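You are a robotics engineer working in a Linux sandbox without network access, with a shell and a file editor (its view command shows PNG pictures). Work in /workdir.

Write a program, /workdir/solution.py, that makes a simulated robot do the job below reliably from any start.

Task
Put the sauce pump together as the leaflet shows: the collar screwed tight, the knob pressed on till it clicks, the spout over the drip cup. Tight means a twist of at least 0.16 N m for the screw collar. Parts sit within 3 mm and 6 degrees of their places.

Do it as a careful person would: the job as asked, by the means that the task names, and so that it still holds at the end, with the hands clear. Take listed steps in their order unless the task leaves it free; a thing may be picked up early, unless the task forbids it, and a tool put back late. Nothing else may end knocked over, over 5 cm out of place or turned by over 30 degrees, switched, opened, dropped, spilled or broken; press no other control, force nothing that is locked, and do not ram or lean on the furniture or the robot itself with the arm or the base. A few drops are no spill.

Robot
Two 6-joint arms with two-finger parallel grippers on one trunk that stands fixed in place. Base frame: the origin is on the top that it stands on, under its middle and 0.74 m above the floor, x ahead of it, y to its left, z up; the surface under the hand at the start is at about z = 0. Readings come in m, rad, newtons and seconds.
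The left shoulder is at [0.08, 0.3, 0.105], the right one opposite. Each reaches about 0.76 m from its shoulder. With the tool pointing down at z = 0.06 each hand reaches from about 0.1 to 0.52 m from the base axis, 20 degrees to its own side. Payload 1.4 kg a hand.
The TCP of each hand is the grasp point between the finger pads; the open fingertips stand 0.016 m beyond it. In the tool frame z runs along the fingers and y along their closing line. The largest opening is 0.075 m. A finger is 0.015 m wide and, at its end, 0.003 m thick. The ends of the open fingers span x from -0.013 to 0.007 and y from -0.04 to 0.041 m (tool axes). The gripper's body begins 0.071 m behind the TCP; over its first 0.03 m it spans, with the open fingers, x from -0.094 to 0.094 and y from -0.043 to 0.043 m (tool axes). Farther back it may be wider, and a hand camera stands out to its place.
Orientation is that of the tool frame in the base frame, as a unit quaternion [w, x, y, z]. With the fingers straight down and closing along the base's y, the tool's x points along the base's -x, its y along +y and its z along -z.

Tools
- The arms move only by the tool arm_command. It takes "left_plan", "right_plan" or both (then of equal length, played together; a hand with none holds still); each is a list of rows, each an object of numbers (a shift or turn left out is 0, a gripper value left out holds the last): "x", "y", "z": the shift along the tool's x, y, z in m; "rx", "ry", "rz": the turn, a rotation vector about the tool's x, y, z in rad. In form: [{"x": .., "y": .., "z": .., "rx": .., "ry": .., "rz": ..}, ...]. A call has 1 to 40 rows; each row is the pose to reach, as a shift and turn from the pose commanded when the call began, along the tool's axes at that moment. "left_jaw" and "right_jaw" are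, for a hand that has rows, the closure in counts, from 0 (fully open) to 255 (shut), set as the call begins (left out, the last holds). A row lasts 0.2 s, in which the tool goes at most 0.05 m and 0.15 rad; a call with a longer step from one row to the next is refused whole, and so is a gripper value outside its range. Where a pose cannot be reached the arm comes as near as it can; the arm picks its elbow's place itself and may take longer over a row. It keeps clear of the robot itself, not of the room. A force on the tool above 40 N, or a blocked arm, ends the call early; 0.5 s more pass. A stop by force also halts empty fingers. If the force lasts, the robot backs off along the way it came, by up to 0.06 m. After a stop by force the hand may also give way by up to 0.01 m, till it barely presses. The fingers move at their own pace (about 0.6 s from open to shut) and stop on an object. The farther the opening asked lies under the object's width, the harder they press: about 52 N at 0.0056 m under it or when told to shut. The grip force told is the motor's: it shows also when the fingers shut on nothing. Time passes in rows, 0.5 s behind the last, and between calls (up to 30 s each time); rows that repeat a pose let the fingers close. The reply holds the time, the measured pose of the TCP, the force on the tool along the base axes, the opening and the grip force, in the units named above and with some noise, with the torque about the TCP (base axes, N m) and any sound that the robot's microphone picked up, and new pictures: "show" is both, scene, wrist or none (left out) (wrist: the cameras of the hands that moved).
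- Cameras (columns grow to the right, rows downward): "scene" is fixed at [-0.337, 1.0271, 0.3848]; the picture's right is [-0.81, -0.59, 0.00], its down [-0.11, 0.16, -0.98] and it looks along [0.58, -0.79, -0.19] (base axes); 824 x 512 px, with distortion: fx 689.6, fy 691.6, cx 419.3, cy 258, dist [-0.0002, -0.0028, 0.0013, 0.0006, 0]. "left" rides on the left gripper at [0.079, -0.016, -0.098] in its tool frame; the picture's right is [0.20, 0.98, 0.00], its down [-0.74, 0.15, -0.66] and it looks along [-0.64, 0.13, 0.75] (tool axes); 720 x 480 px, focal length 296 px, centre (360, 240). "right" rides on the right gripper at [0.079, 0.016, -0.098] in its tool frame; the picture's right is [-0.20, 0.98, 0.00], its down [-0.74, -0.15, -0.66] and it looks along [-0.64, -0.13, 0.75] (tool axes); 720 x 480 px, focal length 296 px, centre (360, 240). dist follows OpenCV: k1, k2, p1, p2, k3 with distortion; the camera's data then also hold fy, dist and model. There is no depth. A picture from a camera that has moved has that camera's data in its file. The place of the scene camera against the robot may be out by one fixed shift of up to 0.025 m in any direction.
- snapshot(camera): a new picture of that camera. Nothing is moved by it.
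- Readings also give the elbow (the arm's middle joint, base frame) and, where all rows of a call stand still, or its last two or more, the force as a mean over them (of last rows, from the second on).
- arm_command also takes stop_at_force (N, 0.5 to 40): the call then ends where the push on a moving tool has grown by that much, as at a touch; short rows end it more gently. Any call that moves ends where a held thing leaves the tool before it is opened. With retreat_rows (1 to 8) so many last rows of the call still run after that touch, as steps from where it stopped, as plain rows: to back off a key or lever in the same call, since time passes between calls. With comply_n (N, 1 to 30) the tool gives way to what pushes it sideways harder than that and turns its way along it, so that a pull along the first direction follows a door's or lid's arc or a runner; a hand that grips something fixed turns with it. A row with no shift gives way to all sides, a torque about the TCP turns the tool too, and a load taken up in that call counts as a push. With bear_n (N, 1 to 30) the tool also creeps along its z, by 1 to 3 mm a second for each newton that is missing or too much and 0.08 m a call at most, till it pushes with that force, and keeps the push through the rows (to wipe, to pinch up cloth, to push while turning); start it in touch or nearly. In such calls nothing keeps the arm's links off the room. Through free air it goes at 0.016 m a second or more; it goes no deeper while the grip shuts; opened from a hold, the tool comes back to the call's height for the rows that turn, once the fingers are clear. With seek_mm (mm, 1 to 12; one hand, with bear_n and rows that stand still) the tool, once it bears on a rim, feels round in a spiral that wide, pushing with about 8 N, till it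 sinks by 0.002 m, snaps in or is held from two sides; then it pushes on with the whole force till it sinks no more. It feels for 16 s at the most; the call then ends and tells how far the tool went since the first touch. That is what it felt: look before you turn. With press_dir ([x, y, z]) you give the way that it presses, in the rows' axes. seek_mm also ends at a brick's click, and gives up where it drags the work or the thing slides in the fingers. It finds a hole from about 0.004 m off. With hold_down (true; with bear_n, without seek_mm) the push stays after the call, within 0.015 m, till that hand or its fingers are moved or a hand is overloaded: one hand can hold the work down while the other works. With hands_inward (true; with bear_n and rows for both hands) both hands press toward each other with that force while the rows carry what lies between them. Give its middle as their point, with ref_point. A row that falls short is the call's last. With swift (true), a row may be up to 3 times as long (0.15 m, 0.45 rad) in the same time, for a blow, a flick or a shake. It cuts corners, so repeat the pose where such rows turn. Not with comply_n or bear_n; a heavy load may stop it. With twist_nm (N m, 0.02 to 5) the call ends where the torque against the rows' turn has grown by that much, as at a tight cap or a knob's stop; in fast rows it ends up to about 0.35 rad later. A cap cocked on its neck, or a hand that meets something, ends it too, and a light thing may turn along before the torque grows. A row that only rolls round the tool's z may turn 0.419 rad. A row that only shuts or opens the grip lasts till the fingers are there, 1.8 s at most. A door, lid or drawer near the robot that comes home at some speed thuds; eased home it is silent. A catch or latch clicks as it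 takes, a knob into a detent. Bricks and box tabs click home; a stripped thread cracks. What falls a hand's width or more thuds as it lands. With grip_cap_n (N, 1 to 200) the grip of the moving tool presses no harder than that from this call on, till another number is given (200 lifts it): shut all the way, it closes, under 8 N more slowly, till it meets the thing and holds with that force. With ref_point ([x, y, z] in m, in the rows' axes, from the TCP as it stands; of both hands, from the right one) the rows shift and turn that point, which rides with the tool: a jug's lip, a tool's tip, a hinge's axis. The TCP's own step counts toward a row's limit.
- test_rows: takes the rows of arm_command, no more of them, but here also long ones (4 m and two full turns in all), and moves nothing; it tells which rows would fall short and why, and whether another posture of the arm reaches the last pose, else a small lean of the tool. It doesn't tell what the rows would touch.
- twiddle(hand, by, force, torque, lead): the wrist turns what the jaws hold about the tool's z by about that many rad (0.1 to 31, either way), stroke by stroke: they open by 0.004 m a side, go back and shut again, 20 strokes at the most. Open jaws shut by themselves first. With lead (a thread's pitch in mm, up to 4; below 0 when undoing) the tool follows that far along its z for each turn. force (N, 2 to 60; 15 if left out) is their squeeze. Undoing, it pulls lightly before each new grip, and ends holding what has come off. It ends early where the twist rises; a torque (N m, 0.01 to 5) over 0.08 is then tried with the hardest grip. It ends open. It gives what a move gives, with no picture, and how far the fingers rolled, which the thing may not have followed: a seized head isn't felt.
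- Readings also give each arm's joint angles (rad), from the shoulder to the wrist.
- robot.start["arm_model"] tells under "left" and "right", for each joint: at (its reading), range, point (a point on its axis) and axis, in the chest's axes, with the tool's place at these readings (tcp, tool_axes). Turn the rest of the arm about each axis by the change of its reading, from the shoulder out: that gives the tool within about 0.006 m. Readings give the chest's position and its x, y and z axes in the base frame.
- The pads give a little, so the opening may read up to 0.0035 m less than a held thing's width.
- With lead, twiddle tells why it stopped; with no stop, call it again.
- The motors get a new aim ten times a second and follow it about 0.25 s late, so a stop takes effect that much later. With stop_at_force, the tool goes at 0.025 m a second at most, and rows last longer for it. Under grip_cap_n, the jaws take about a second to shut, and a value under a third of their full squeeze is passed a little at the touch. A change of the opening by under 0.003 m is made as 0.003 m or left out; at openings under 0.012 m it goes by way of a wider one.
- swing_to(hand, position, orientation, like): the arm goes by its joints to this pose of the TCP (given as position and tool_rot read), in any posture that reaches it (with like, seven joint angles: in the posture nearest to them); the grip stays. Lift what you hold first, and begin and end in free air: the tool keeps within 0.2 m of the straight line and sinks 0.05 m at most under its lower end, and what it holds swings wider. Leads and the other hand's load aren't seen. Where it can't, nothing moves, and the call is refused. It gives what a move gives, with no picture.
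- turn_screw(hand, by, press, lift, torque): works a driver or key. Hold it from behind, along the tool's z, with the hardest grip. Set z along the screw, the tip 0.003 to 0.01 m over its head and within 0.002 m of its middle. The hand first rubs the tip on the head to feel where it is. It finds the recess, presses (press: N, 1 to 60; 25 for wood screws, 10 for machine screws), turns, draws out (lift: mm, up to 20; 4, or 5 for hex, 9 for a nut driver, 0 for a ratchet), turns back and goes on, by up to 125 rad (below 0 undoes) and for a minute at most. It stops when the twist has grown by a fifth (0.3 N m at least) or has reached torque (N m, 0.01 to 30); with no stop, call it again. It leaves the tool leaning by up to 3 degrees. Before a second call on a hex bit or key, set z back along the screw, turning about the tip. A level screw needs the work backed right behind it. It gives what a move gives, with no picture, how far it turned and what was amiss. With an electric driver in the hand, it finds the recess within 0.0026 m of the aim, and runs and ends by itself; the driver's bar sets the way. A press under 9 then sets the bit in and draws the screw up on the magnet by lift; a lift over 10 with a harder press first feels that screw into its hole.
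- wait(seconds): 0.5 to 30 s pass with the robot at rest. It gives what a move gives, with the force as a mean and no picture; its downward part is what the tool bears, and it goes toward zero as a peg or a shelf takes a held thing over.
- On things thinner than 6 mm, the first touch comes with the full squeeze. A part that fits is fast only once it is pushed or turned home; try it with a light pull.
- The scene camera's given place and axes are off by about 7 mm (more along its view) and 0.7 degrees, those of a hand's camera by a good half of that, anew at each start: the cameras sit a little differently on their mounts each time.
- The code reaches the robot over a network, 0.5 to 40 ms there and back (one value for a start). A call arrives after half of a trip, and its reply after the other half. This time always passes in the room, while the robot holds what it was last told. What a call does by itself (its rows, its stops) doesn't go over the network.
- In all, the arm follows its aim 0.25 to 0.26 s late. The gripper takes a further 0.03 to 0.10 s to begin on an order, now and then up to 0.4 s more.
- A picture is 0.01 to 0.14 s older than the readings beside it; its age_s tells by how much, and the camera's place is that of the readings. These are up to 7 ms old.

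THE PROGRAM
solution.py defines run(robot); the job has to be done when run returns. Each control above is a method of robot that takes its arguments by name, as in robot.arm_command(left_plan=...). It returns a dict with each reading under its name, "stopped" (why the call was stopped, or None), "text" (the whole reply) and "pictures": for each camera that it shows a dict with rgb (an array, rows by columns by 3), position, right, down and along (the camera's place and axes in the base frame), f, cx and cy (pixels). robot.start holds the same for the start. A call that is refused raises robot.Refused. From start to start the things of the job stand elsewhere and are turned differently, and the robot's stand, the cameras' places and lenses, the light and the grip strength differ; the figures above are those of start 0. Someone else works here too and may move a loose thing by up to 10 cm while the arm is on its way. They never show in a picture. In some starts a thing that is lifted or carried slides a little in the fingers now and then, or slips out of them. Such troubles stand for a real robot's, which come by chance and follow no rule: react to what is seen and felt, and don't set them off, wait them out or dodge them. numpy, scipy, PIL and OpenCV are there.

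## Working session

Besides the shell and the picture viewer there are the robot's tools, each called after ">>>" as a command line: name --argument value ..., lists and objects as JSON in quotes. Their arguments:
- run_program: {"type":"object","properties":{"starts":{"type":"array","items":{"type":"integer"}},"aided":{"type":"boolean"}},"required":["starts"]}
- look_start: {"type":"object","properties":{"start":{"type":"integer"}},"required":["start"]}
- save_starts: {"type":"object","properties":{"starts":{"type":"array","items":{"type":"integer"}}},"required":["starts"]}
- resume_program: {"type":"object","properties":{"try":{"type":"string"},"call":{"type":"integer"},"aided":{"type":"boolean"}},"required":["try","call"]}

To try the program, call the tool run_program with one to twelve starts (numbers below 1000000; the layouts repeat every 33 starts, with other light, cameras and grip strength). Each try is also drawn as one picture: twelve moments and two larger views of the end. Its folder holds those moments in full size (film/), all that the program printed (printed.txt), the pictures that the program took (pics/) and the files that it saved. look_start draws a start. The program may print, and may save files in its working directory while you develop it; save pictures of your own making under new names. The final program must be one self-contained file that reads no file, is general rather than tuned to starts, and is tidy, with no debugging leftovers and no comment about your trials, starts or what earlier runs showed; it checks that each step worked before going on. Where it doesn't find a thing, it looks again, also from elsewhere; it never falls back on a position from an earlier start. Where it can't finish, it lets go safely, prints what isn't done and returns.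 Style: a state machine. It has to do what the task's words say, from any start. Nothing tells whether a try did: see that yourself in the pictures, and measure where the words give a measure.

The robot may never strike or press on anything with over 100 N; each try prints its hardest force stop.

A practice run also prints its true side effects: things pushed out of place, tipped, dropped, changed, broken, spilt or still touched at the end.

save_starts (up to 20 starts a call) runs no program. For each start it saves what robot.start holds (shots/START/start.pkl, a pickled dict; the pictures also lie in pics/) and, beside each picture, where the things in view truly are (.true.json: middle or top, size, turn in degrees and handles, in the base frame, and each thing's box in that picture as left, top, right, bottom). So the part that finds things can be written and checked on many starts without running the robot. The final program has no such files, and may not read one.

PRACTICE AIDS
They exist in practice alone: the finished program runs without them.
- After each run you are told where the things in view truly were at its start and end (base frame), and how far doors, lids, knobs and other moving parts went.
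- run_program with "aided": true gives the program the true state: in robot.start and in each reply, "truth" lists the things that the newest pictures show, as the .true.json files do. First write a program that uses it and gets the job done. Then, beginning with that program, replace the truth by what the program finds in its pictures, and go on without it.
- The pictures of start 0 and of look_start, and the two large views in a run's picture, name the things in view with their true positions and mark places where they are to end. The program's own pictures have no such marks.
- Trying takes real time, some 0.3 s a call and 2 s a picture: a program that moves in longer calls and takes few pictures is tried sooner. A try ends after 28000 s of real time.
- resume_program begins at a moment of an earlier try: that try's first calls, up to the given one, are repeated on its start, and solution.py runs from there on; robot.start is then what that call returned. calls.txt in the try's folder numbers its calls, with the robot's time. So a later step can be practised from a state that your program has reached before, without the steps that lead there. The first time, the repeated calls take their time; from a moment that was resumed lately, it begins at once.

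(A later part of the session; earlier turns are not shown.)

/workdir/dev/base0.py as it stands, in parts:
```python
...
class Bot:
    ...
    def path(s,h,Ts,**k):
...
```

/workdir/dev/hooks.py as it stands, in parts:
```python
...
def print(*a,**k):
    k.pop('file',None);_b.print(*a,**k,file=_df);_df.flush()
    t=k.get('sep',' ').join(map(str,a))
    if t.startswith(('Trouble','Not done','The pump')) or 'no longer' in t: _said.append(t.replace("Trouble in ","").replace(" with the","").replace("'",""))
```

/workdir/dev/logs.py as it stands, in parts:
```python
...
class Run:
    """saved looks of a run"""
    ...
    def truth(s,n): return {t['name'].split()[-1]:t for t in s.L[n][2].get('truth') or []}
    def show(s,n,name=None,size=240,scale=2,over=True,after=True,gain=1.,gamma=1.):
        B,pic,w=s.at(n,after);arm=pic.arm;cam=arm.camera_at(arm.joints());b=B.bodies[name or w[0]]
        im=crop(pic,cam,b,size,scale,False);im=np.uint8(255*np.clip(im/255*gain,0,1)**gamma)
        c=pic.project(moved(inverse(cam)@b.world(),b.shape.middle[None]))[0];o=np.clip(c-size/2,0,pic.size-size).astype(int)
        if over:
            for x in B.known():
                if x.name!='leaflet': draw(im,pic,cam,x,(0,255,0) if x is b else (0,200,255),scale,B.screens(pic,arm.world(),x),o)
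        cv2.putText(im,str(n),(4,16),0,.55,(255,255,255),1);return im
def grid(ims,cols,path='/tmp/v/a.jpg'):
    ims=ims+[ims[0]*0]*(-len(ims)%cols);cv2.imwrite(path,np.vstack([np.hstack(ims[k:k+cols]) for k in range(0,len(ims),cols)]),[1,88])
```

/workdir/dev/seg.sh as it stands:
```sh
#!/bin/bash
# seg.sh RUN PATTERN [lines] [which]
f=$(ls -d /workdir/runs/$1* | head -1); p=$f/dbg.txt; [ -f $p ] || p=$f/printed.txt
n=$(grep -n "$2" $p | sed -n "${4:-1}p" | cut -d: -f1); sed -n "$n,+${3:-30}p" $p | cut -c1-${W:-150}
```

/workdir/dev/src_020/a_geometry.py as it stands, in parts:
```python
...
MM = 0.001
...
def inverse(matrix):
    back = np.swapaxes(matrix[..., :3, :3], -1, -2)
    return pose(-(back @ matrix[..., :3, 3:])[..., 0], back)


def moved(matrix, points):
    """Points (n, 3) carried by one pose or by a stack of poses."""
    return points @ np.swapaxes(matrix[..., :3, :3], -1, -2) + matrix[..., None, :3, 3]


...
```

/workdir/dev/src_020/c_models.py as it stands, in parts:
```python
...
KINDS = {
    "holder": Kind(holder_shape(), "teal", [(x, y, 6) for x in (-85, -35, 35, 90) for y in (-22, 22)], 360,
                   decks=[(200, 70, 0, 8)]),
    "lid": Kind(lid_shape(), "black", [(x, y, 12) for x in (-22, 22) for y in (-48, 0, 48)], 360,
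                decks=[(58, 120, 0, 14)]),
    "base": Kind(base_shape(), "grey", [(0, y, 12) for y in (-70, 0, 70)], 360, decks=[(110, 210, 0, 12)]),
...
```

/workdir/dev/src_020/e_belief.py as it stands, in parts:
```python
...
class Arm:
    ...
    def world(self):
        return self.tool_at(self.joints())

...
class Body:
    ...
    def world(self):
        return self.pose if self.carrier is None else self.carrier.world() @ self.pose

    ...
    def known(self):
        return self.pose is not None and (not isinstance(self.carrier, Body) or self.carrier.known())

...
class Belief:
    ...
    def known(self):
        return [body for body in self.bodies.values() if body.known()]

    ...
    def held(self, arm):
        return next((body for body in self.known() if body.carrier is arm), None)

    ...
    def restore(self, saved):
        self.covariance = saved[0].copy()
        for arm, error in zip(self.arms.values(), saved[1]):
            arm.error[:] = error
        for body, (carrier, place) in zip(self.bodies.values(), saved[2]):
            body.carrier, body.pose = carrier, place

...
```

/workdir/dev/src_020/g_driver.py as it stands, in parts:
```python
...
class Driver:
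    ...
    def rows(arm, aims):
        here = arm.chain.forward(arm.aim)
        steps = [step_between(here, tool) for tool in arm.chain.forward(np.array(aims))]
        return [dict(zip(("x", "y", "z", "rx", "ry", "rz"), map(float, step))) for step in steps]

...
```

View /tmp/v/a.jpg

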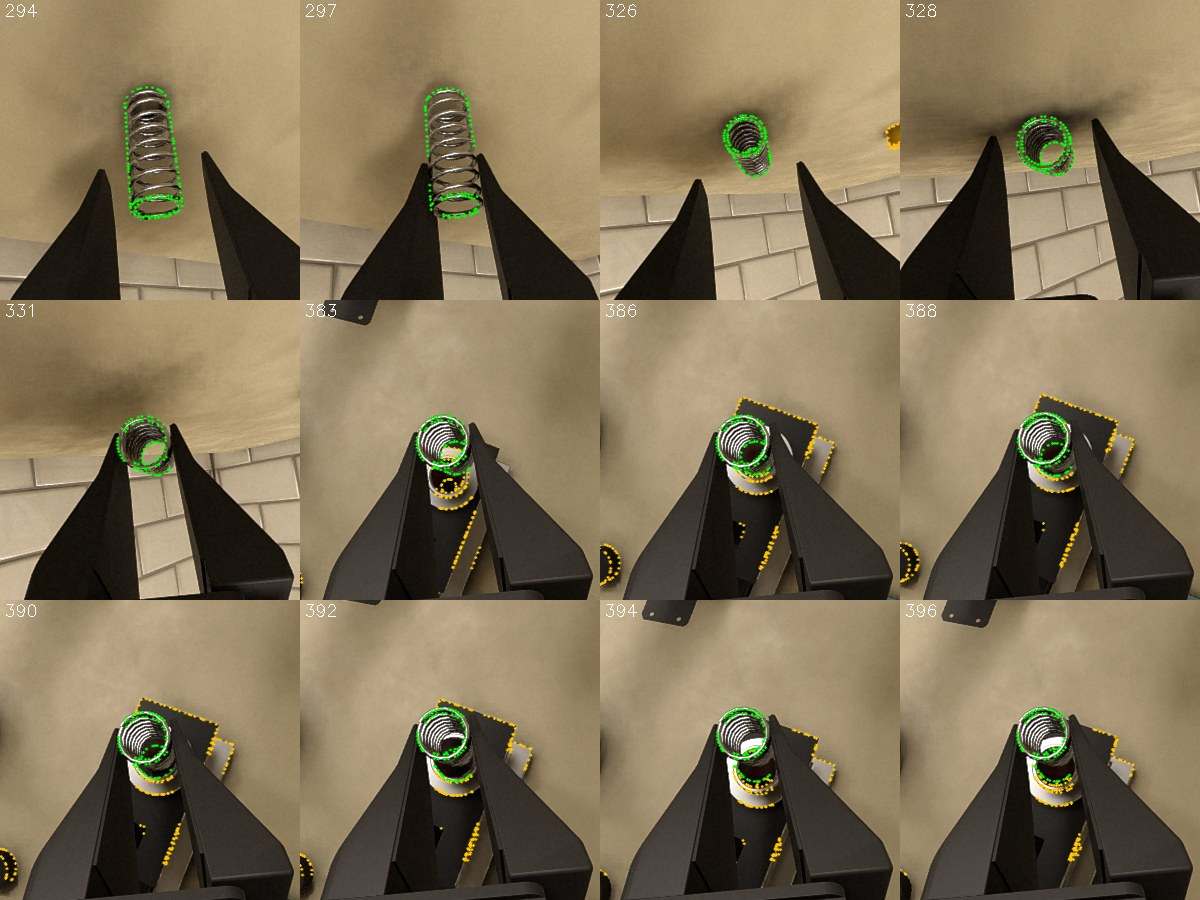

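```bash
cd /workdir/dev; cat > t_slide.py <<'E'
from logs import *
# true in-hand changes along each carry (aided runs)
for d in sorted(sum([glob.glob(f'/workdir/runs/{p}_start*') for p in sys.argv[1:]],[])):
    R=Run(os.path.basename(d));cur=None;rows=[]
    def flush():
        if len(rows)>1:
            a=np.array([r[1] for r in rows]);a=a-a[0]
            jump=np.abs(np.diff(a,axis=0))
            big=[(rows[k+1][0],np.round(a[k+1]-a[k]).astype(int).tolist()) for k in range(len(jump)) if jump[k,:3].max()>4.5 or jump[k,3]>2.5]
            print(os.path.basename(d),cur,rows[0][0],len(rows),big[:5])
    prev=None
    for n in sorted(R.looks):
        _,side,wanted,before,aft=R.looks[n]
        names=list(KINDS);held=[names[k] for k,(c,p) in enumerate(before[2]) if c==side and p is not None]
        T=R.truth(n)
        B=R.B;cov,err,bodies,arms=aft
        B.restore((B.covariance,err,[(B.bodies.get(c) or B.arms.get(c),p) for c,p in bodies]))
        for a,x in zip(B.arms.values(),arms): a.reading,a.opening,a.aim,a.sag,a.sides=x
        tool=B.arms[side].world()
        if not held:
            if cur: flush();cur=None;rows=[]
            prev=(n,tool,T,{b.name:b.world() for b in B.known()});continue
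        if cur is None:
            cur=held[0];rows=[]
            if prev and cur in prev[2] and cur in prev[3]:
                t=prev[2][cur];inhand=inverse(prev[1])@prev[3][cur]
                rows.append((prev[0],np.r_[moved(inverse(prev[1]),np.array([t['centre']]))[0]/MM,0]))
            else: inhand=B.bodies[cur].pose
        if cur in T:
            t=T[cur];tilt=np.degrees(np.arccos(np.clip((tool@inhand)[2,2],-1,1)))
            tt=t.get('tilt',0)
            if cur=='spring': tilt,tt=min(tilt,180-tilt),min(tt,180-tt)
            rows.append((n,np.r_[moved(inverse(tool),np.array([t['centre']]))[0]/MM,0 if cur=='ball' else tt-tilt]))
E
OMP_NUM_THREADS=1 python t_slide.py 019 020
```

```text
019_start10 cup 91 6 []
019_start10 jar 119 11 [(132, [0, -1, 5, 2]), (134, [0, 1, 0, -3])]
019_start10 lid 163 8 [(167, [-9, 0, 1, -1])]
019_start10 lid 193 6 []
019_start10 barrel 221 9 []
019_start14 cup 91 6 []
019_start14 jar 118 8 []
019_start14 lid 149 7 []
019_start14 barrel 175 13 []
019_start14 ball 219 9 []
019_start14 spring 250 9 []
019_start14 plunger 286 8 []
019_start14 collar 319 11 [(464, [-10, 1, 6, -3]), (550, [1, 0, 0, 7]), (587, [-129, 46, 74, 114])]
019_start3 cup 89 7 []
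019_start3 jar 116 7 []
019_start3 lid 145 8 []
019_start3 barrel 173 10 []
019_start3 ball 209 10 []
019_start3 spring 244 9 [(267, [1, 0, -2, -4])]
019_start3 plunger 279 7 []
019_start3 collar 312 17 []
019_start3 ring 757 7 []
020_start10 cup 89 7 []
020_start10 jar 122 7 []
020_start10 lid 175 7 []
020_start10 lid 201 7 []
020_start10 lid 233 7 []
020_start10 barrel 262 11 []
020_start10 ball 303 6 []
020_start10 spring 333 6 []
020_start10 plunger 373 17 [(376, [7, -1, 16, -1]), (384, [9, 0, -9, 17]), (386, [1, 0, -1, 4]), (392, [-3, -2, -2, 3]), (395, [-2, -1, -8, -9])]
020_start14 cup 89 7 []
020_start14 jar 118 7 []
020_start14 lid 147 9 []
020_start14 barrel 179 14 []
020_start14 ball 228 8 [(232, [-5, -1, 0, 0])]
020_start14 spring 259 6 []
020_start14 plunger 291 9 []
020_start14 collar 325 10 []
020_start14 collar 368 2 []
020_start14 collar 394 2 []
020_start14 collar 422 2 []
020_start14 collar 452 2 []
020_start14 collar 482 2 []
020_start14 collar 513 2 []
020_start14 ring 545 7 []
020_start14 knob 581 10 [(631, [-5, 1, -7, 0])]
020_start14 knob 651 2 [(673, [-6, -1, -8, 0])]
020_start14 knob 695 2 [(719, [-6, 1, -7, 0])]
020_start14 knob 743 2 [(767, [-8, 0, -5, 0])]
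020_start14 knob 787 2 [(809, [-6, 0, -7, 0])]
020_start14 knob 833 2 [(855, [-6, 1, -8, -1])]
020_start14 knob 877 2 [(898, [-5, 2, -7, 1])]
020_start19 cup 147 24 []
020_start19 cup 247 39 []
020_start19 cup 387 46 []
020_start25 cup 121 8 []
020_start25 jar 154 8 []
020_start25 lid 186 13 []
020_start25 barrel 229 29 [(287, [3, -1, -2, 4]), (293, [2, 0, -2, -7]), (299, [1, -1, -1, -9]), (305, [2, 0, -3, 6]), (311, [1, -1, -2, -9])]
020_start25 barrel 357 10 []
020_start25 ball 397 8 []
020_start25 spring 434 7 []
020_start25 plunger 476 6 []
020_start25 collar 511 10 []
020_start25 collar 555 2 []
020_start25 collar 579 2 []
020_start25 collar 604 2 [(624, [2, -5, -2, -1])]
020_start25 collar 629 2 []
020_start25 collar 656 2 []
020_start25 collar 683 2 []
020_start25 collar 712 2 []
020_start3 cup 89 8 []
020_start3 jar 148 8 []
020_start3 lid 180 10 []
020_start3 barrel 222 9 []
020_start3 ball 256 6 [(262, [1, -6, -4, 0])]
020_start3 spring 286 6 []
020_start3 plunger 317 6 []
020_start3 collar 346 10 []
020_start3 collar 386 2 [(405, [-5, -6, 0, 0])]
020_start3 collar 412 2 [(431, [-5, -6, 2, -1])]
020_start3 collar 440 2 []
020_start3 collar 465 2 [(485, [-4, -5, 2, 0])]
020_start3 collar 490 2 []
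020_start3 collar 515 2 [(535, [-4, -5, 3, -1])]
020_start3 collar 544 2 []
020_start3 ring 574 8 []
020_start3 knob 608 7 []
020_start3 knob 675 2 [(700, [-4, 1, -7, 0])]
020_start3 knob 720 2 [(743, [-3, 1, -6, 1])]
020_start3 knob 795 2 [(818, [-4, 1, -7, 0])]
020_start3 knob 840 2 [(866, [-4, 2, -8, 1])]
020_start3 knob 906 2 [(930, [-6, 2, -8, 0])]
020_start3 knob 950 2 [(976, [-4, 1, -7, 1])]
020_start8 cup 89 7 []
020_start8 jar 138 6 []
020_start8 lid 169 9 []
020_start8 lid 200 6 []
020_start8 barrel 225 11 []
020_start8 ball 262 8 []
020_start8 spring 294 2 []
```

```bash
cd /workdir/dev/src; cat f_search.py
```

```text
# ---------------------------------------------------------------------------
# Search: pictures vote, on level sheets over the table, for edges and colours.
# ---------------------------------------------------------------------------

CELL = 3 * MM
LEVEL = 4 * MM
BINS = 8
FARTHEST = 0.68
TRUNK = trunk_shape()


def direction_bin(ways):
    return np.rint(np.arctan2(ways[..., 1], ways[..., 0]) * (BINS / np.pi)).astype(int) % BINS


def resting_doubt(place, shift=4.0, yaw=4.0):
    """How well a thing that rests on a flat top is known, along its own axes."""
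    back = np.kron(np.eye(2), place[:3, :3].T)
    return back @ spread([shift, shift, 0.3], [0.2, 0.2, yaw]) @ back.T


@functools.lru_cache(maxsize=None)
def template(kind, rest_number):
    """The level edges of a thing at rest that show from above: points, directions and weights."""
    shape, rest = kind.shape, kind.rests[rest_number]
    eyes = moved(inverse(rest), np.array([(np.cos(a), np.sin(a), 1.3) for a in np.arange(8) * np.pi / 4 + 0.2]))
    weights = np.mean([there & (shape.material(points, eye) < shape.slacks)
                       for eye in eyes for points, there in [shape.outline(eye)]], axis=0)
    points, ways = moved(rest, shape.outline(eyes.mean(0))[0]), shape.tangents @ rest[:3, :3].T
    keep = np.flatnonzero((np.abs(ways[:, 2]) < 0.2) & (weights > 0.2) & (points[:, 2] < 0.18))
    keep = keep[::len(keep) // 90 + 1]
    return points[keep], ways[keep], weights[keep] / weights[keep].sum()


class View:
    """A picture without the things that are known to be in it."""

    def __init__(self, picture, placed_shapes):
        self.picture, self.camera = picture, picture.camera()
        self.free = (picture.hand == 0).astype(np.uint8)
        self.blot(placed_shapes)

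    def blot(self, placed_shapes):
        for shape, place in placed_shapes:
            if shape is KINDS["holder"].shape:
                mask = np.zeros_like(self.free)
                columns, rows = Edges(self.picture, self.camera, shape, place, []).pixels.astype(int).T
                mask[rows, columns] = 1
            else:
                mask = self.picture.cover(self.camera, [(shape, place)])
            self.free[cv2.dilate(mask, np.ones((7, 7), np.uint8)) > 0] = 0

    def edges(self):
        pixels, ways = self.picture.edge_pixels
        keep = self.free[pixels[:, 1], pixels[:, 0]] > 0
        return pixels[keep], ways[keep]

    def showing(self, colour):
        if colour in ("printed", "wiry"):
            mask, (columns, rows) = np.zeros(self.free.shape, np.float32), self.edges()[0].T
            mask[rows, columns] = 1
            return np.uint8(100 * np.clip(cv2.GaussianBlur(mask, (0, 0), 4.5) * 7 - 0.5, 0, 1))
        return np.uint8(self.picture.colours == COLOURS.index(colour)) * 100

    def sees(self, points):
        """How large and how whole some points are in the picture."""
        local = moved(inverse(self.camera), points)
        pixels = self.picture.project(local)
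        inside = (local[:, 2] > 0.05) & self.picture.inside(pixels)
        columns, rows = pixels[inside].astype(int).T
        return (self.picture.hand[rows, columns] == 0).sum() / len(points) / np.linalg.norm(local, axis=1).mean()


class Sheets:
    """A rectangle of the table, cut into cells."""

    def __init__(self, views, low, high):
        self.views, self.low = views, np.array(low)
        self.size = tuple(int(count) for count in np.ceil((np.array(high) - low) / CELL))
        self.x, self.y = np.meshgrid(*(np.float32(low[k] + CELL * np.arange(self.size[k])) for k in (0, 1)))

    def homography(self, view, z):
        """From cells at height z to pixels."""
        lens = np.array([[view.picture.focal, 0, view.picture.centre[0]],
                         [0, view.picture.focal, view.picture.centre[1]], [0, 0, 1]])
        cells = np.array([[CELL, 0, self.low[0]], [0, CELL, self.low[1]], [0, 0, z], [0, 0, 1]])
        return lens @ inverse(view.camera)[:3] @ cells

    def warped(self, view, z, image):
        return cv2.warpPerspective(image, self.homography(view, z), self.size,
                                   flags=cv2.INTER_NEAREST | cv2.WARP_INVERSE_MAP)

    def seen(self, view, z):
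        x, y, height = np.float32(view.camera[:3, 3] - z * EZ)
        ahead = np.float32(view.camera[:3, 2])
        near = (self.x - x) ** 2 + (self.y - y) ** 2 < min(FARTHEST ** 2 - height ** 2, (3 * max(height, 0)) ** 2)
        return self.warped(view, z, view.free) * (near & ((self.x - x) * ahead[0] + (self.y - y) * ahead[1]
                                                          > height * ahead[2]))

    def colour_votes(self, z, images):
        votes, count = np.zeros((2, *self.x.shape), np.float32)
        for view, image in zip(self.views, images):
            seen = self.seen(view, z)
            votes += self.warped(view, z, image) * seen
            count += seen
        return votes / (count + 0.7) / 100

    def edge_votes(self, z):
        """For each direction, how much more often than by chance an edge runs through each cell."""
        votes, count = np.zeros((BINS, *self.x.shape), np.uint8), np.zeros(self.x.shape, np.float32)
        for view in self.views:
            seen, (pixels, ways) = self.seen(view, z), view.edges()
            count += seen
            back = np.linalg.inv(self.homography(view, z))
            here, onward = (np.c_[p, np.ones(len(p))] @ back.T for p in (pixels, pixels + ways))
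            cells, ways = here[:, :2] / here[:, 2:], onward[:, :2] / onward[:, 2:] - here[:, :2] / here[:, 2:]
            keep = (here[:, 2] > 0) & ((cells >= 0) & (cells <= np.array(self.size) - 1)).all(1)
            (columns, rows), marks = np.rint(cells[keep]).astype(int).T, np.zeros_like(votes)
            for aside in (-0.13, 0.13):
                marks[direction_bin(ways[keep] @ about(EZ, aside)[:2, :2]), rows, columns] = 1
            votes += cv2.dilate(marks.reshape(-1, self.size[0]), np.ones((3, 3), np.uint8)).reshape(votes.shape) * seen
        votes = votes / (count + np.float32(0.7))
        chance = cv2.blur(votes.mean(0), (9, 9))
        return np.array([cv2.GaussianBlur(sheet - chance, (0, 0), 0.8) for sheet in votes])

    def guesses(self, kind, rest_number, floor, count):
        """The most likely poses of a thing on a top of some height, with their scores."""
        rest = kind.rests[rest_number]
        (points, ways, weights), core = template(kind, rest_number), moved(rest, kind.core)
        period = kind.period if rest is STANDING else 2 * np.pi
        turns = about(EZ, np.linspace(0, period, int(period * kind.shape.reach / (2 * CELL)) + 1, endpoint=False)
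                      ) if period else np.eye(3)[None]
        turns = turns[::len(turns) // 100 + 1]
        border = int(kind.shape.reach / CELL) + 25
        terms, images = [], [view.showing(kind.colour) for view in self.views]
        for level in np.unique(np.rint(points[:, 2] / LEVEL)):
            some = np.rint(points[:, 2] / LEVEL) == level
            terms.append((self.edge_votes(floor + points[some, 2].mean()), points[some], ways[some], weights[some]))
        for z in np.unique(core[:, 2].round(4)):
            some, share = core[:, 2].round(4) == z, 0.25 if kind.colour in ("grey", "pale") else 0.8
            votes = cv2.GaussianBlur(self.colour_votes(floor + z, images), (0, 0), 1.2)
            if kind.colour == "wiry":
                _, labels, stats, _ = cv2.connectedComponentsWithStats(np.uint8(votes > 0.25))
                votes[(labels > 0) & (stats[labels, 2:4].max(2) * CELL > 5 * kind.shape.reach)] = -0.2
            terms.append((votes[None], core[some], core[some], np.full(some.sum(), share / len(core))))
        terms = [(np.pad(np.int8(votes * 100), ((0, 0), (border, border), (border, border))), *others)
                 for votes, *others in terms]
        best, best_turn = np.full(self.x.shape, -1, np.float32), np.zeros(self.x.shape, np.uint8)
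        for number, rotation in enumerate(turns):
            score = np.zeros(self.x.shape, np.float32)
            for votes, spots, directions, shares in terms:
                cells = np.rint((spots @ rotation.T)[:, :2] / CELL).astype(int) + border
                for (i, j), k, share in zip(cells, direction_bin(directions @ rotation.T) % len(votes), shares):
                    score += votes[k, j:j + self.size[1], i:i + self.size[0]] * np.float32(share / 100)
            best_turn[score > best] = number
            best = np.maximum(best, score)
        rows, columns = np.nonzero((best == cv2.dilate(best, np.ones((9, 9), np.uint8))) & (best > 0.1))
        order = np.argsort(-best[rows, columns])[:count]
        return [(best[j, i], pose((self.x[j, i], self.y[j, i], floor), turns[best_turn[j, i]]) @ rest)
                for j, i in zip(rows[order], columns[order])]


class Search:
    """Finds things in a set of pictures and tells the belief."""

    def __init__(self, belief, pictures):
        self.belief = belief
        known = [(body.shape, body.world()) for body in belief.known()]
        self.views = [View(picture, known) for picture in pictures]

    def floor_at(self, point):
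        """The known thing whose flat top lies under a point, if any, and that top's height."""
        for body in self.belief.known():
            x, y, _ = moved(inverse(body.world()), point[None])[0]
            for width, length, middle, z in body.kind.decks:
                if abs(x) < width / 2 and abs(y - middle) < length / 2:
                    return body, body.world()[2, 3] + z
        return None, 0.0

    def plausible(self, middle):
        """A thing is neither in the robot nor behind the leaflet."""
        leaflet = self.belief.bodies["leaflet"]
        behind = leaflet.known() and moved(inverse(leaflet.world()), middle)[0, 1] > 0.07
        feet = [np.linalg.norm((middle[0] - arm.chain.root)[:2]) for arm in self.belief.arms.values()]
        return not behind and TRUNK.distance(middle)[0] > 0 and min(feet) > 0.05

    def guesses(self, body, low, high):
        """Poses worth a closer look, each with its carrier and its doubt."""
        holder, found = self.belief.bodies["holder"], []
        if body.name == "spout" and holder.known():
            yield [(holder, upright(*SOCKET, yaw), spread([1.5, 1.5, 1], [2.5, 2.5, 9]))
                   for yaw in np.arange(0, 360, 18) * DEG]
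        areas = [(None, 0.0, low, high)]
        for other in self.belief.known():
            if len(other.kind.decks) and body.shape.reach < 0.06:
                corners = moved(other.world(), other.shape.hulls[0])[:, :2]
                if (corners.max(0) > low).all() and (corners.min(0) < high).all():
                    areas.append((other, other.world()[2, 3] + other.kind.decks[0, 3],
                                  corners.min(0) - 0.04, corners.max(0) + 0.04))
        for (under, floor, *corners), number in itertools.product(areas, range(len(body.kind.rests))):
            for score, place in Sheets(self.views, *corners).guesses(body.kind, number, floor, 8):
                middle = moved(place, body.shape.middle[None])
                if self.floor_at(middle[0])[0] is under and self.plausible(middle):
                    found.append((score, place))
        found = sorted(found, key=lambda each: -each[0])[:5]
        spins = np.arange(0, 90, 15) if body.name == "barrel" else np.array([0, 180] if len(body.kind.decks) else [0])
        yield [(None, place, resting_doubt(place)) for score, first in found if score > 0.6 * found[0][0]
               for place in first @ pose(rotation=about(EZ, spins * DEG))]

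    def merit(self, body, views):
        """How well a thing fits the pictures that show it best; the belief learns from them."""
        points = moved(body.world(), body.shape.points[::len(body.shape.points) // 20])
        sights = np.array([view.sees(points) for view in self.views])
        chosen = [self.views[k] for k in np.argsort(-sights)[:views] if sights[k] > 0.4 * sights.max() > 0]
        fits = [self.belief.review(view.picture, body) for view in chosen]
        return sum(fit.count * fit.quality for fit in fits) / (sum(fit.count for fit in fits) + 10)

    def find(self, body, middle, reach):
        """Whether the thing is found within some reach of a place on the table."""
        low, high = np.maximum(middle - reach, (-0.15, -0.85)), np.minimum(middle + reach, (0.8, 0.85))
        body.carrier = body.pose = None
        before = self.belief.saved()
        for guesses in self.guesses(body, low, high):
            for views, kept in ((2, 3), (6, 1)):
                merits = []
                for guess in guesses:
                    self.belief.put(body, *guess)
                    merits.append(self.merit(body, views))
                    self.belief.restore(before)
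                order = np.argsort(merits)[::-1][:kept]
                guesses, merits = [guesses[k] for k in order], [merits[k] for k in order]
            if guesses and merits[0] > good_quality(body.name):
                self.belief.put(body, *guesses[0])
                self.merit(body, 8)
                for view in self.views:
                    view.camera = view.picture.camera()
                    view.blot([(body.shape, body.world())])
                return True
        return False
```

```bash
cd /workdir/dev; cat > x.py <<'E'
from logs import *
R=Run('020_start19')
ns=[n for n in sorted(R.looks) if 144<=n<=200];print(ns)
ims=[]
for n in ns[:12]:
    ims.append(R.show(n,'cup',size=240,scale=1.25,after=True,gain=1.6,gamma=.8))
    t=R.truth(n).get('cup');b=R.B.bodies['cup']
    if t: print(n,np.array(t['centre'])*1000,t.get('tilt'),moved(b.world(),b.shape.middle[None])[0]*1000,b.world()[:3,2])
grid(ims,4)
E
OMP_NUM_THREADS=1 python x.py;  W=150 ./seg.sh 020_start19 "cup left\|cup right" 36
```

```text
[145, 147, 150, 153, 156, 158, 160, 162, 167, 169, 172, 181, 186, 189, 194, 196, 198, 200]
145 [104. -41.  10.] 0 [103.01 -38.92  10.2 ] [-0. -0.  1.]
147 [104. -41.  10.] 0 [103.02 -38.87  10.32] [-0. -0.  1.]
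150 [102. -41.  29.] 0 [101.87 -38.45  29.69] [-0.   -0.02  1.  ]
153 [ 247. -156.   87.] 15 [ 248.44 -153.52   88.76] [-0.26 -0.11  0.96]
156 [ 199. -174.   31.] 2 [ 199.76 -172.08   32.48] [ 0.01 -0.    1.  ]
158 [ 201. -173.   34.] 2 [ 202.23 -171.82   34.  ] [-0.07 -0.01  1.  ]
160 [ 200. -174.   33.] 4 [ 200.48 -172.21   33.44] [0.   0.01 1.  ]
162 [ 200. -173.   33.] 4 [ 200.61 -171.19   33.98] [-0.   -0.01  1.  ]
167 [ 201. -172.   34.] 4 [ 202.01 -170.19   34.06] [0.01 0.01 1.  ]
169 [ 200. -173.   34.] 3 [ 200.8  -171.46   33.99] [-0.01 -0.    1.  ]
172 [ 200. -172.   27.] 3 [ 200.45 -171.03   26.64] [-0.01 -0.01  1.  ]
181 [ 199. -172.   27.] 4 [ 199.97 -170.9    26.81] [ 0. -0.  1.]
  cup right cost 1.5 tilt 22 relay False
79 #82 approach
Trouble in 'approach' with the cup: no clear way
79 #139 back_away
117 #140 resume
117 #140 choose
  cup right cost 1.6 tilt 22 relay False
117 #140 approach
   align [-1.1  -0.08 -0.92] 0.2 bas0.52/79 bar0.61/84 cup0.65/134
123 #145 grasp
   at grip [-0.58  0.12  0.68] [ 0.22 -0.3  -0.14] bar0.42/37 cup0.59/176
   opening 57.4 of 58.0 26.6
128 #148 lift
   held [ 0.66 -0.84 -0.59 -0.61 -1.13  0.6 ] cup0.44/148 bar0.54/61
130 #150 carry
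133 #153 insert
   align [-1.49 -0.7  -1.42] 0.6 cup0.39/139 bas0.47/498 bal0.56/16
   align [ 1.73 -0.29  0.09] 4.0 cup0.45/138 bas0.53/472 bal0.43/19
   align [-0.73 -0.85 -0.53] 0.7 cup0.40/101 bas0.51/397 bal0.48/22
   align [-0.55  0.37 -0.01] 0.6 cup0.39/99 bas0.46/462 bal0.48/13
   to 6.9: 6.8 [-0.05  1.14] [ 0.47 -0.16  0.29] 0.3 N
   to 2.9: 4.7 [0.44 1.37] [ 0.32 -0.05  0.19] 5.7 N
   to 14.4: 14.8 [0.86 1.94] [0.06 0.08 0.12] -1.8 N
   align [0.95 1.19 0.07] 0.6 cup0.38/99 bas0.46/471 bal0.56/20
   align [-0.33  0.07 -0.01] 0.4 cup0.39/99 bas0.44/485 bal0.49/16
   to 6.9: 7.1 [ 0.33 -0.29] [ 0.26 -0.43  0.1 ] -0.3 N
   to 2.9: 4.0 [-0.65  0.28] [ 0.33 -0.09 -0.06] 4.6 N
   seen 4.0 cup0.44/100 bas0.50/362
   to 1.5: 4.4 [-1.33  0.84] [ 0.08  0.43 -0.04] 4.7 N
   to 1.9: 4.2 [-1.79  0.95] [ 0.18  0.33 -0.07] 4.8 N
   to 1.7: 4.2 [-1.58  0.61] [ 0.15  0.3  -0.2 ] 4.3 N
   to 1.7: 4.2 [-1.69  0.58] [ 0.14  0.31 -0.2 ] 4.6 N
   to 1.7: 4.2 [-1.69  0.55] [ 0.14  0.31 -0.21] 4.3 N
   to 1.7: 4.2 [-1.7   0.52] [ 0.13  0.32 -0.22] 4.3 N
   to 1.7: 4.2 [-1.71  0.5 ] [ 0.12  0.32 -0.23] 4.7 N
   to 1.7: 4.2 [-1.71  0.48] [ 0.12  0.32 -0.23] 4.5 N
   down 4.2 cup0.41/100 bas0.51/393 bal0.62/8
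```

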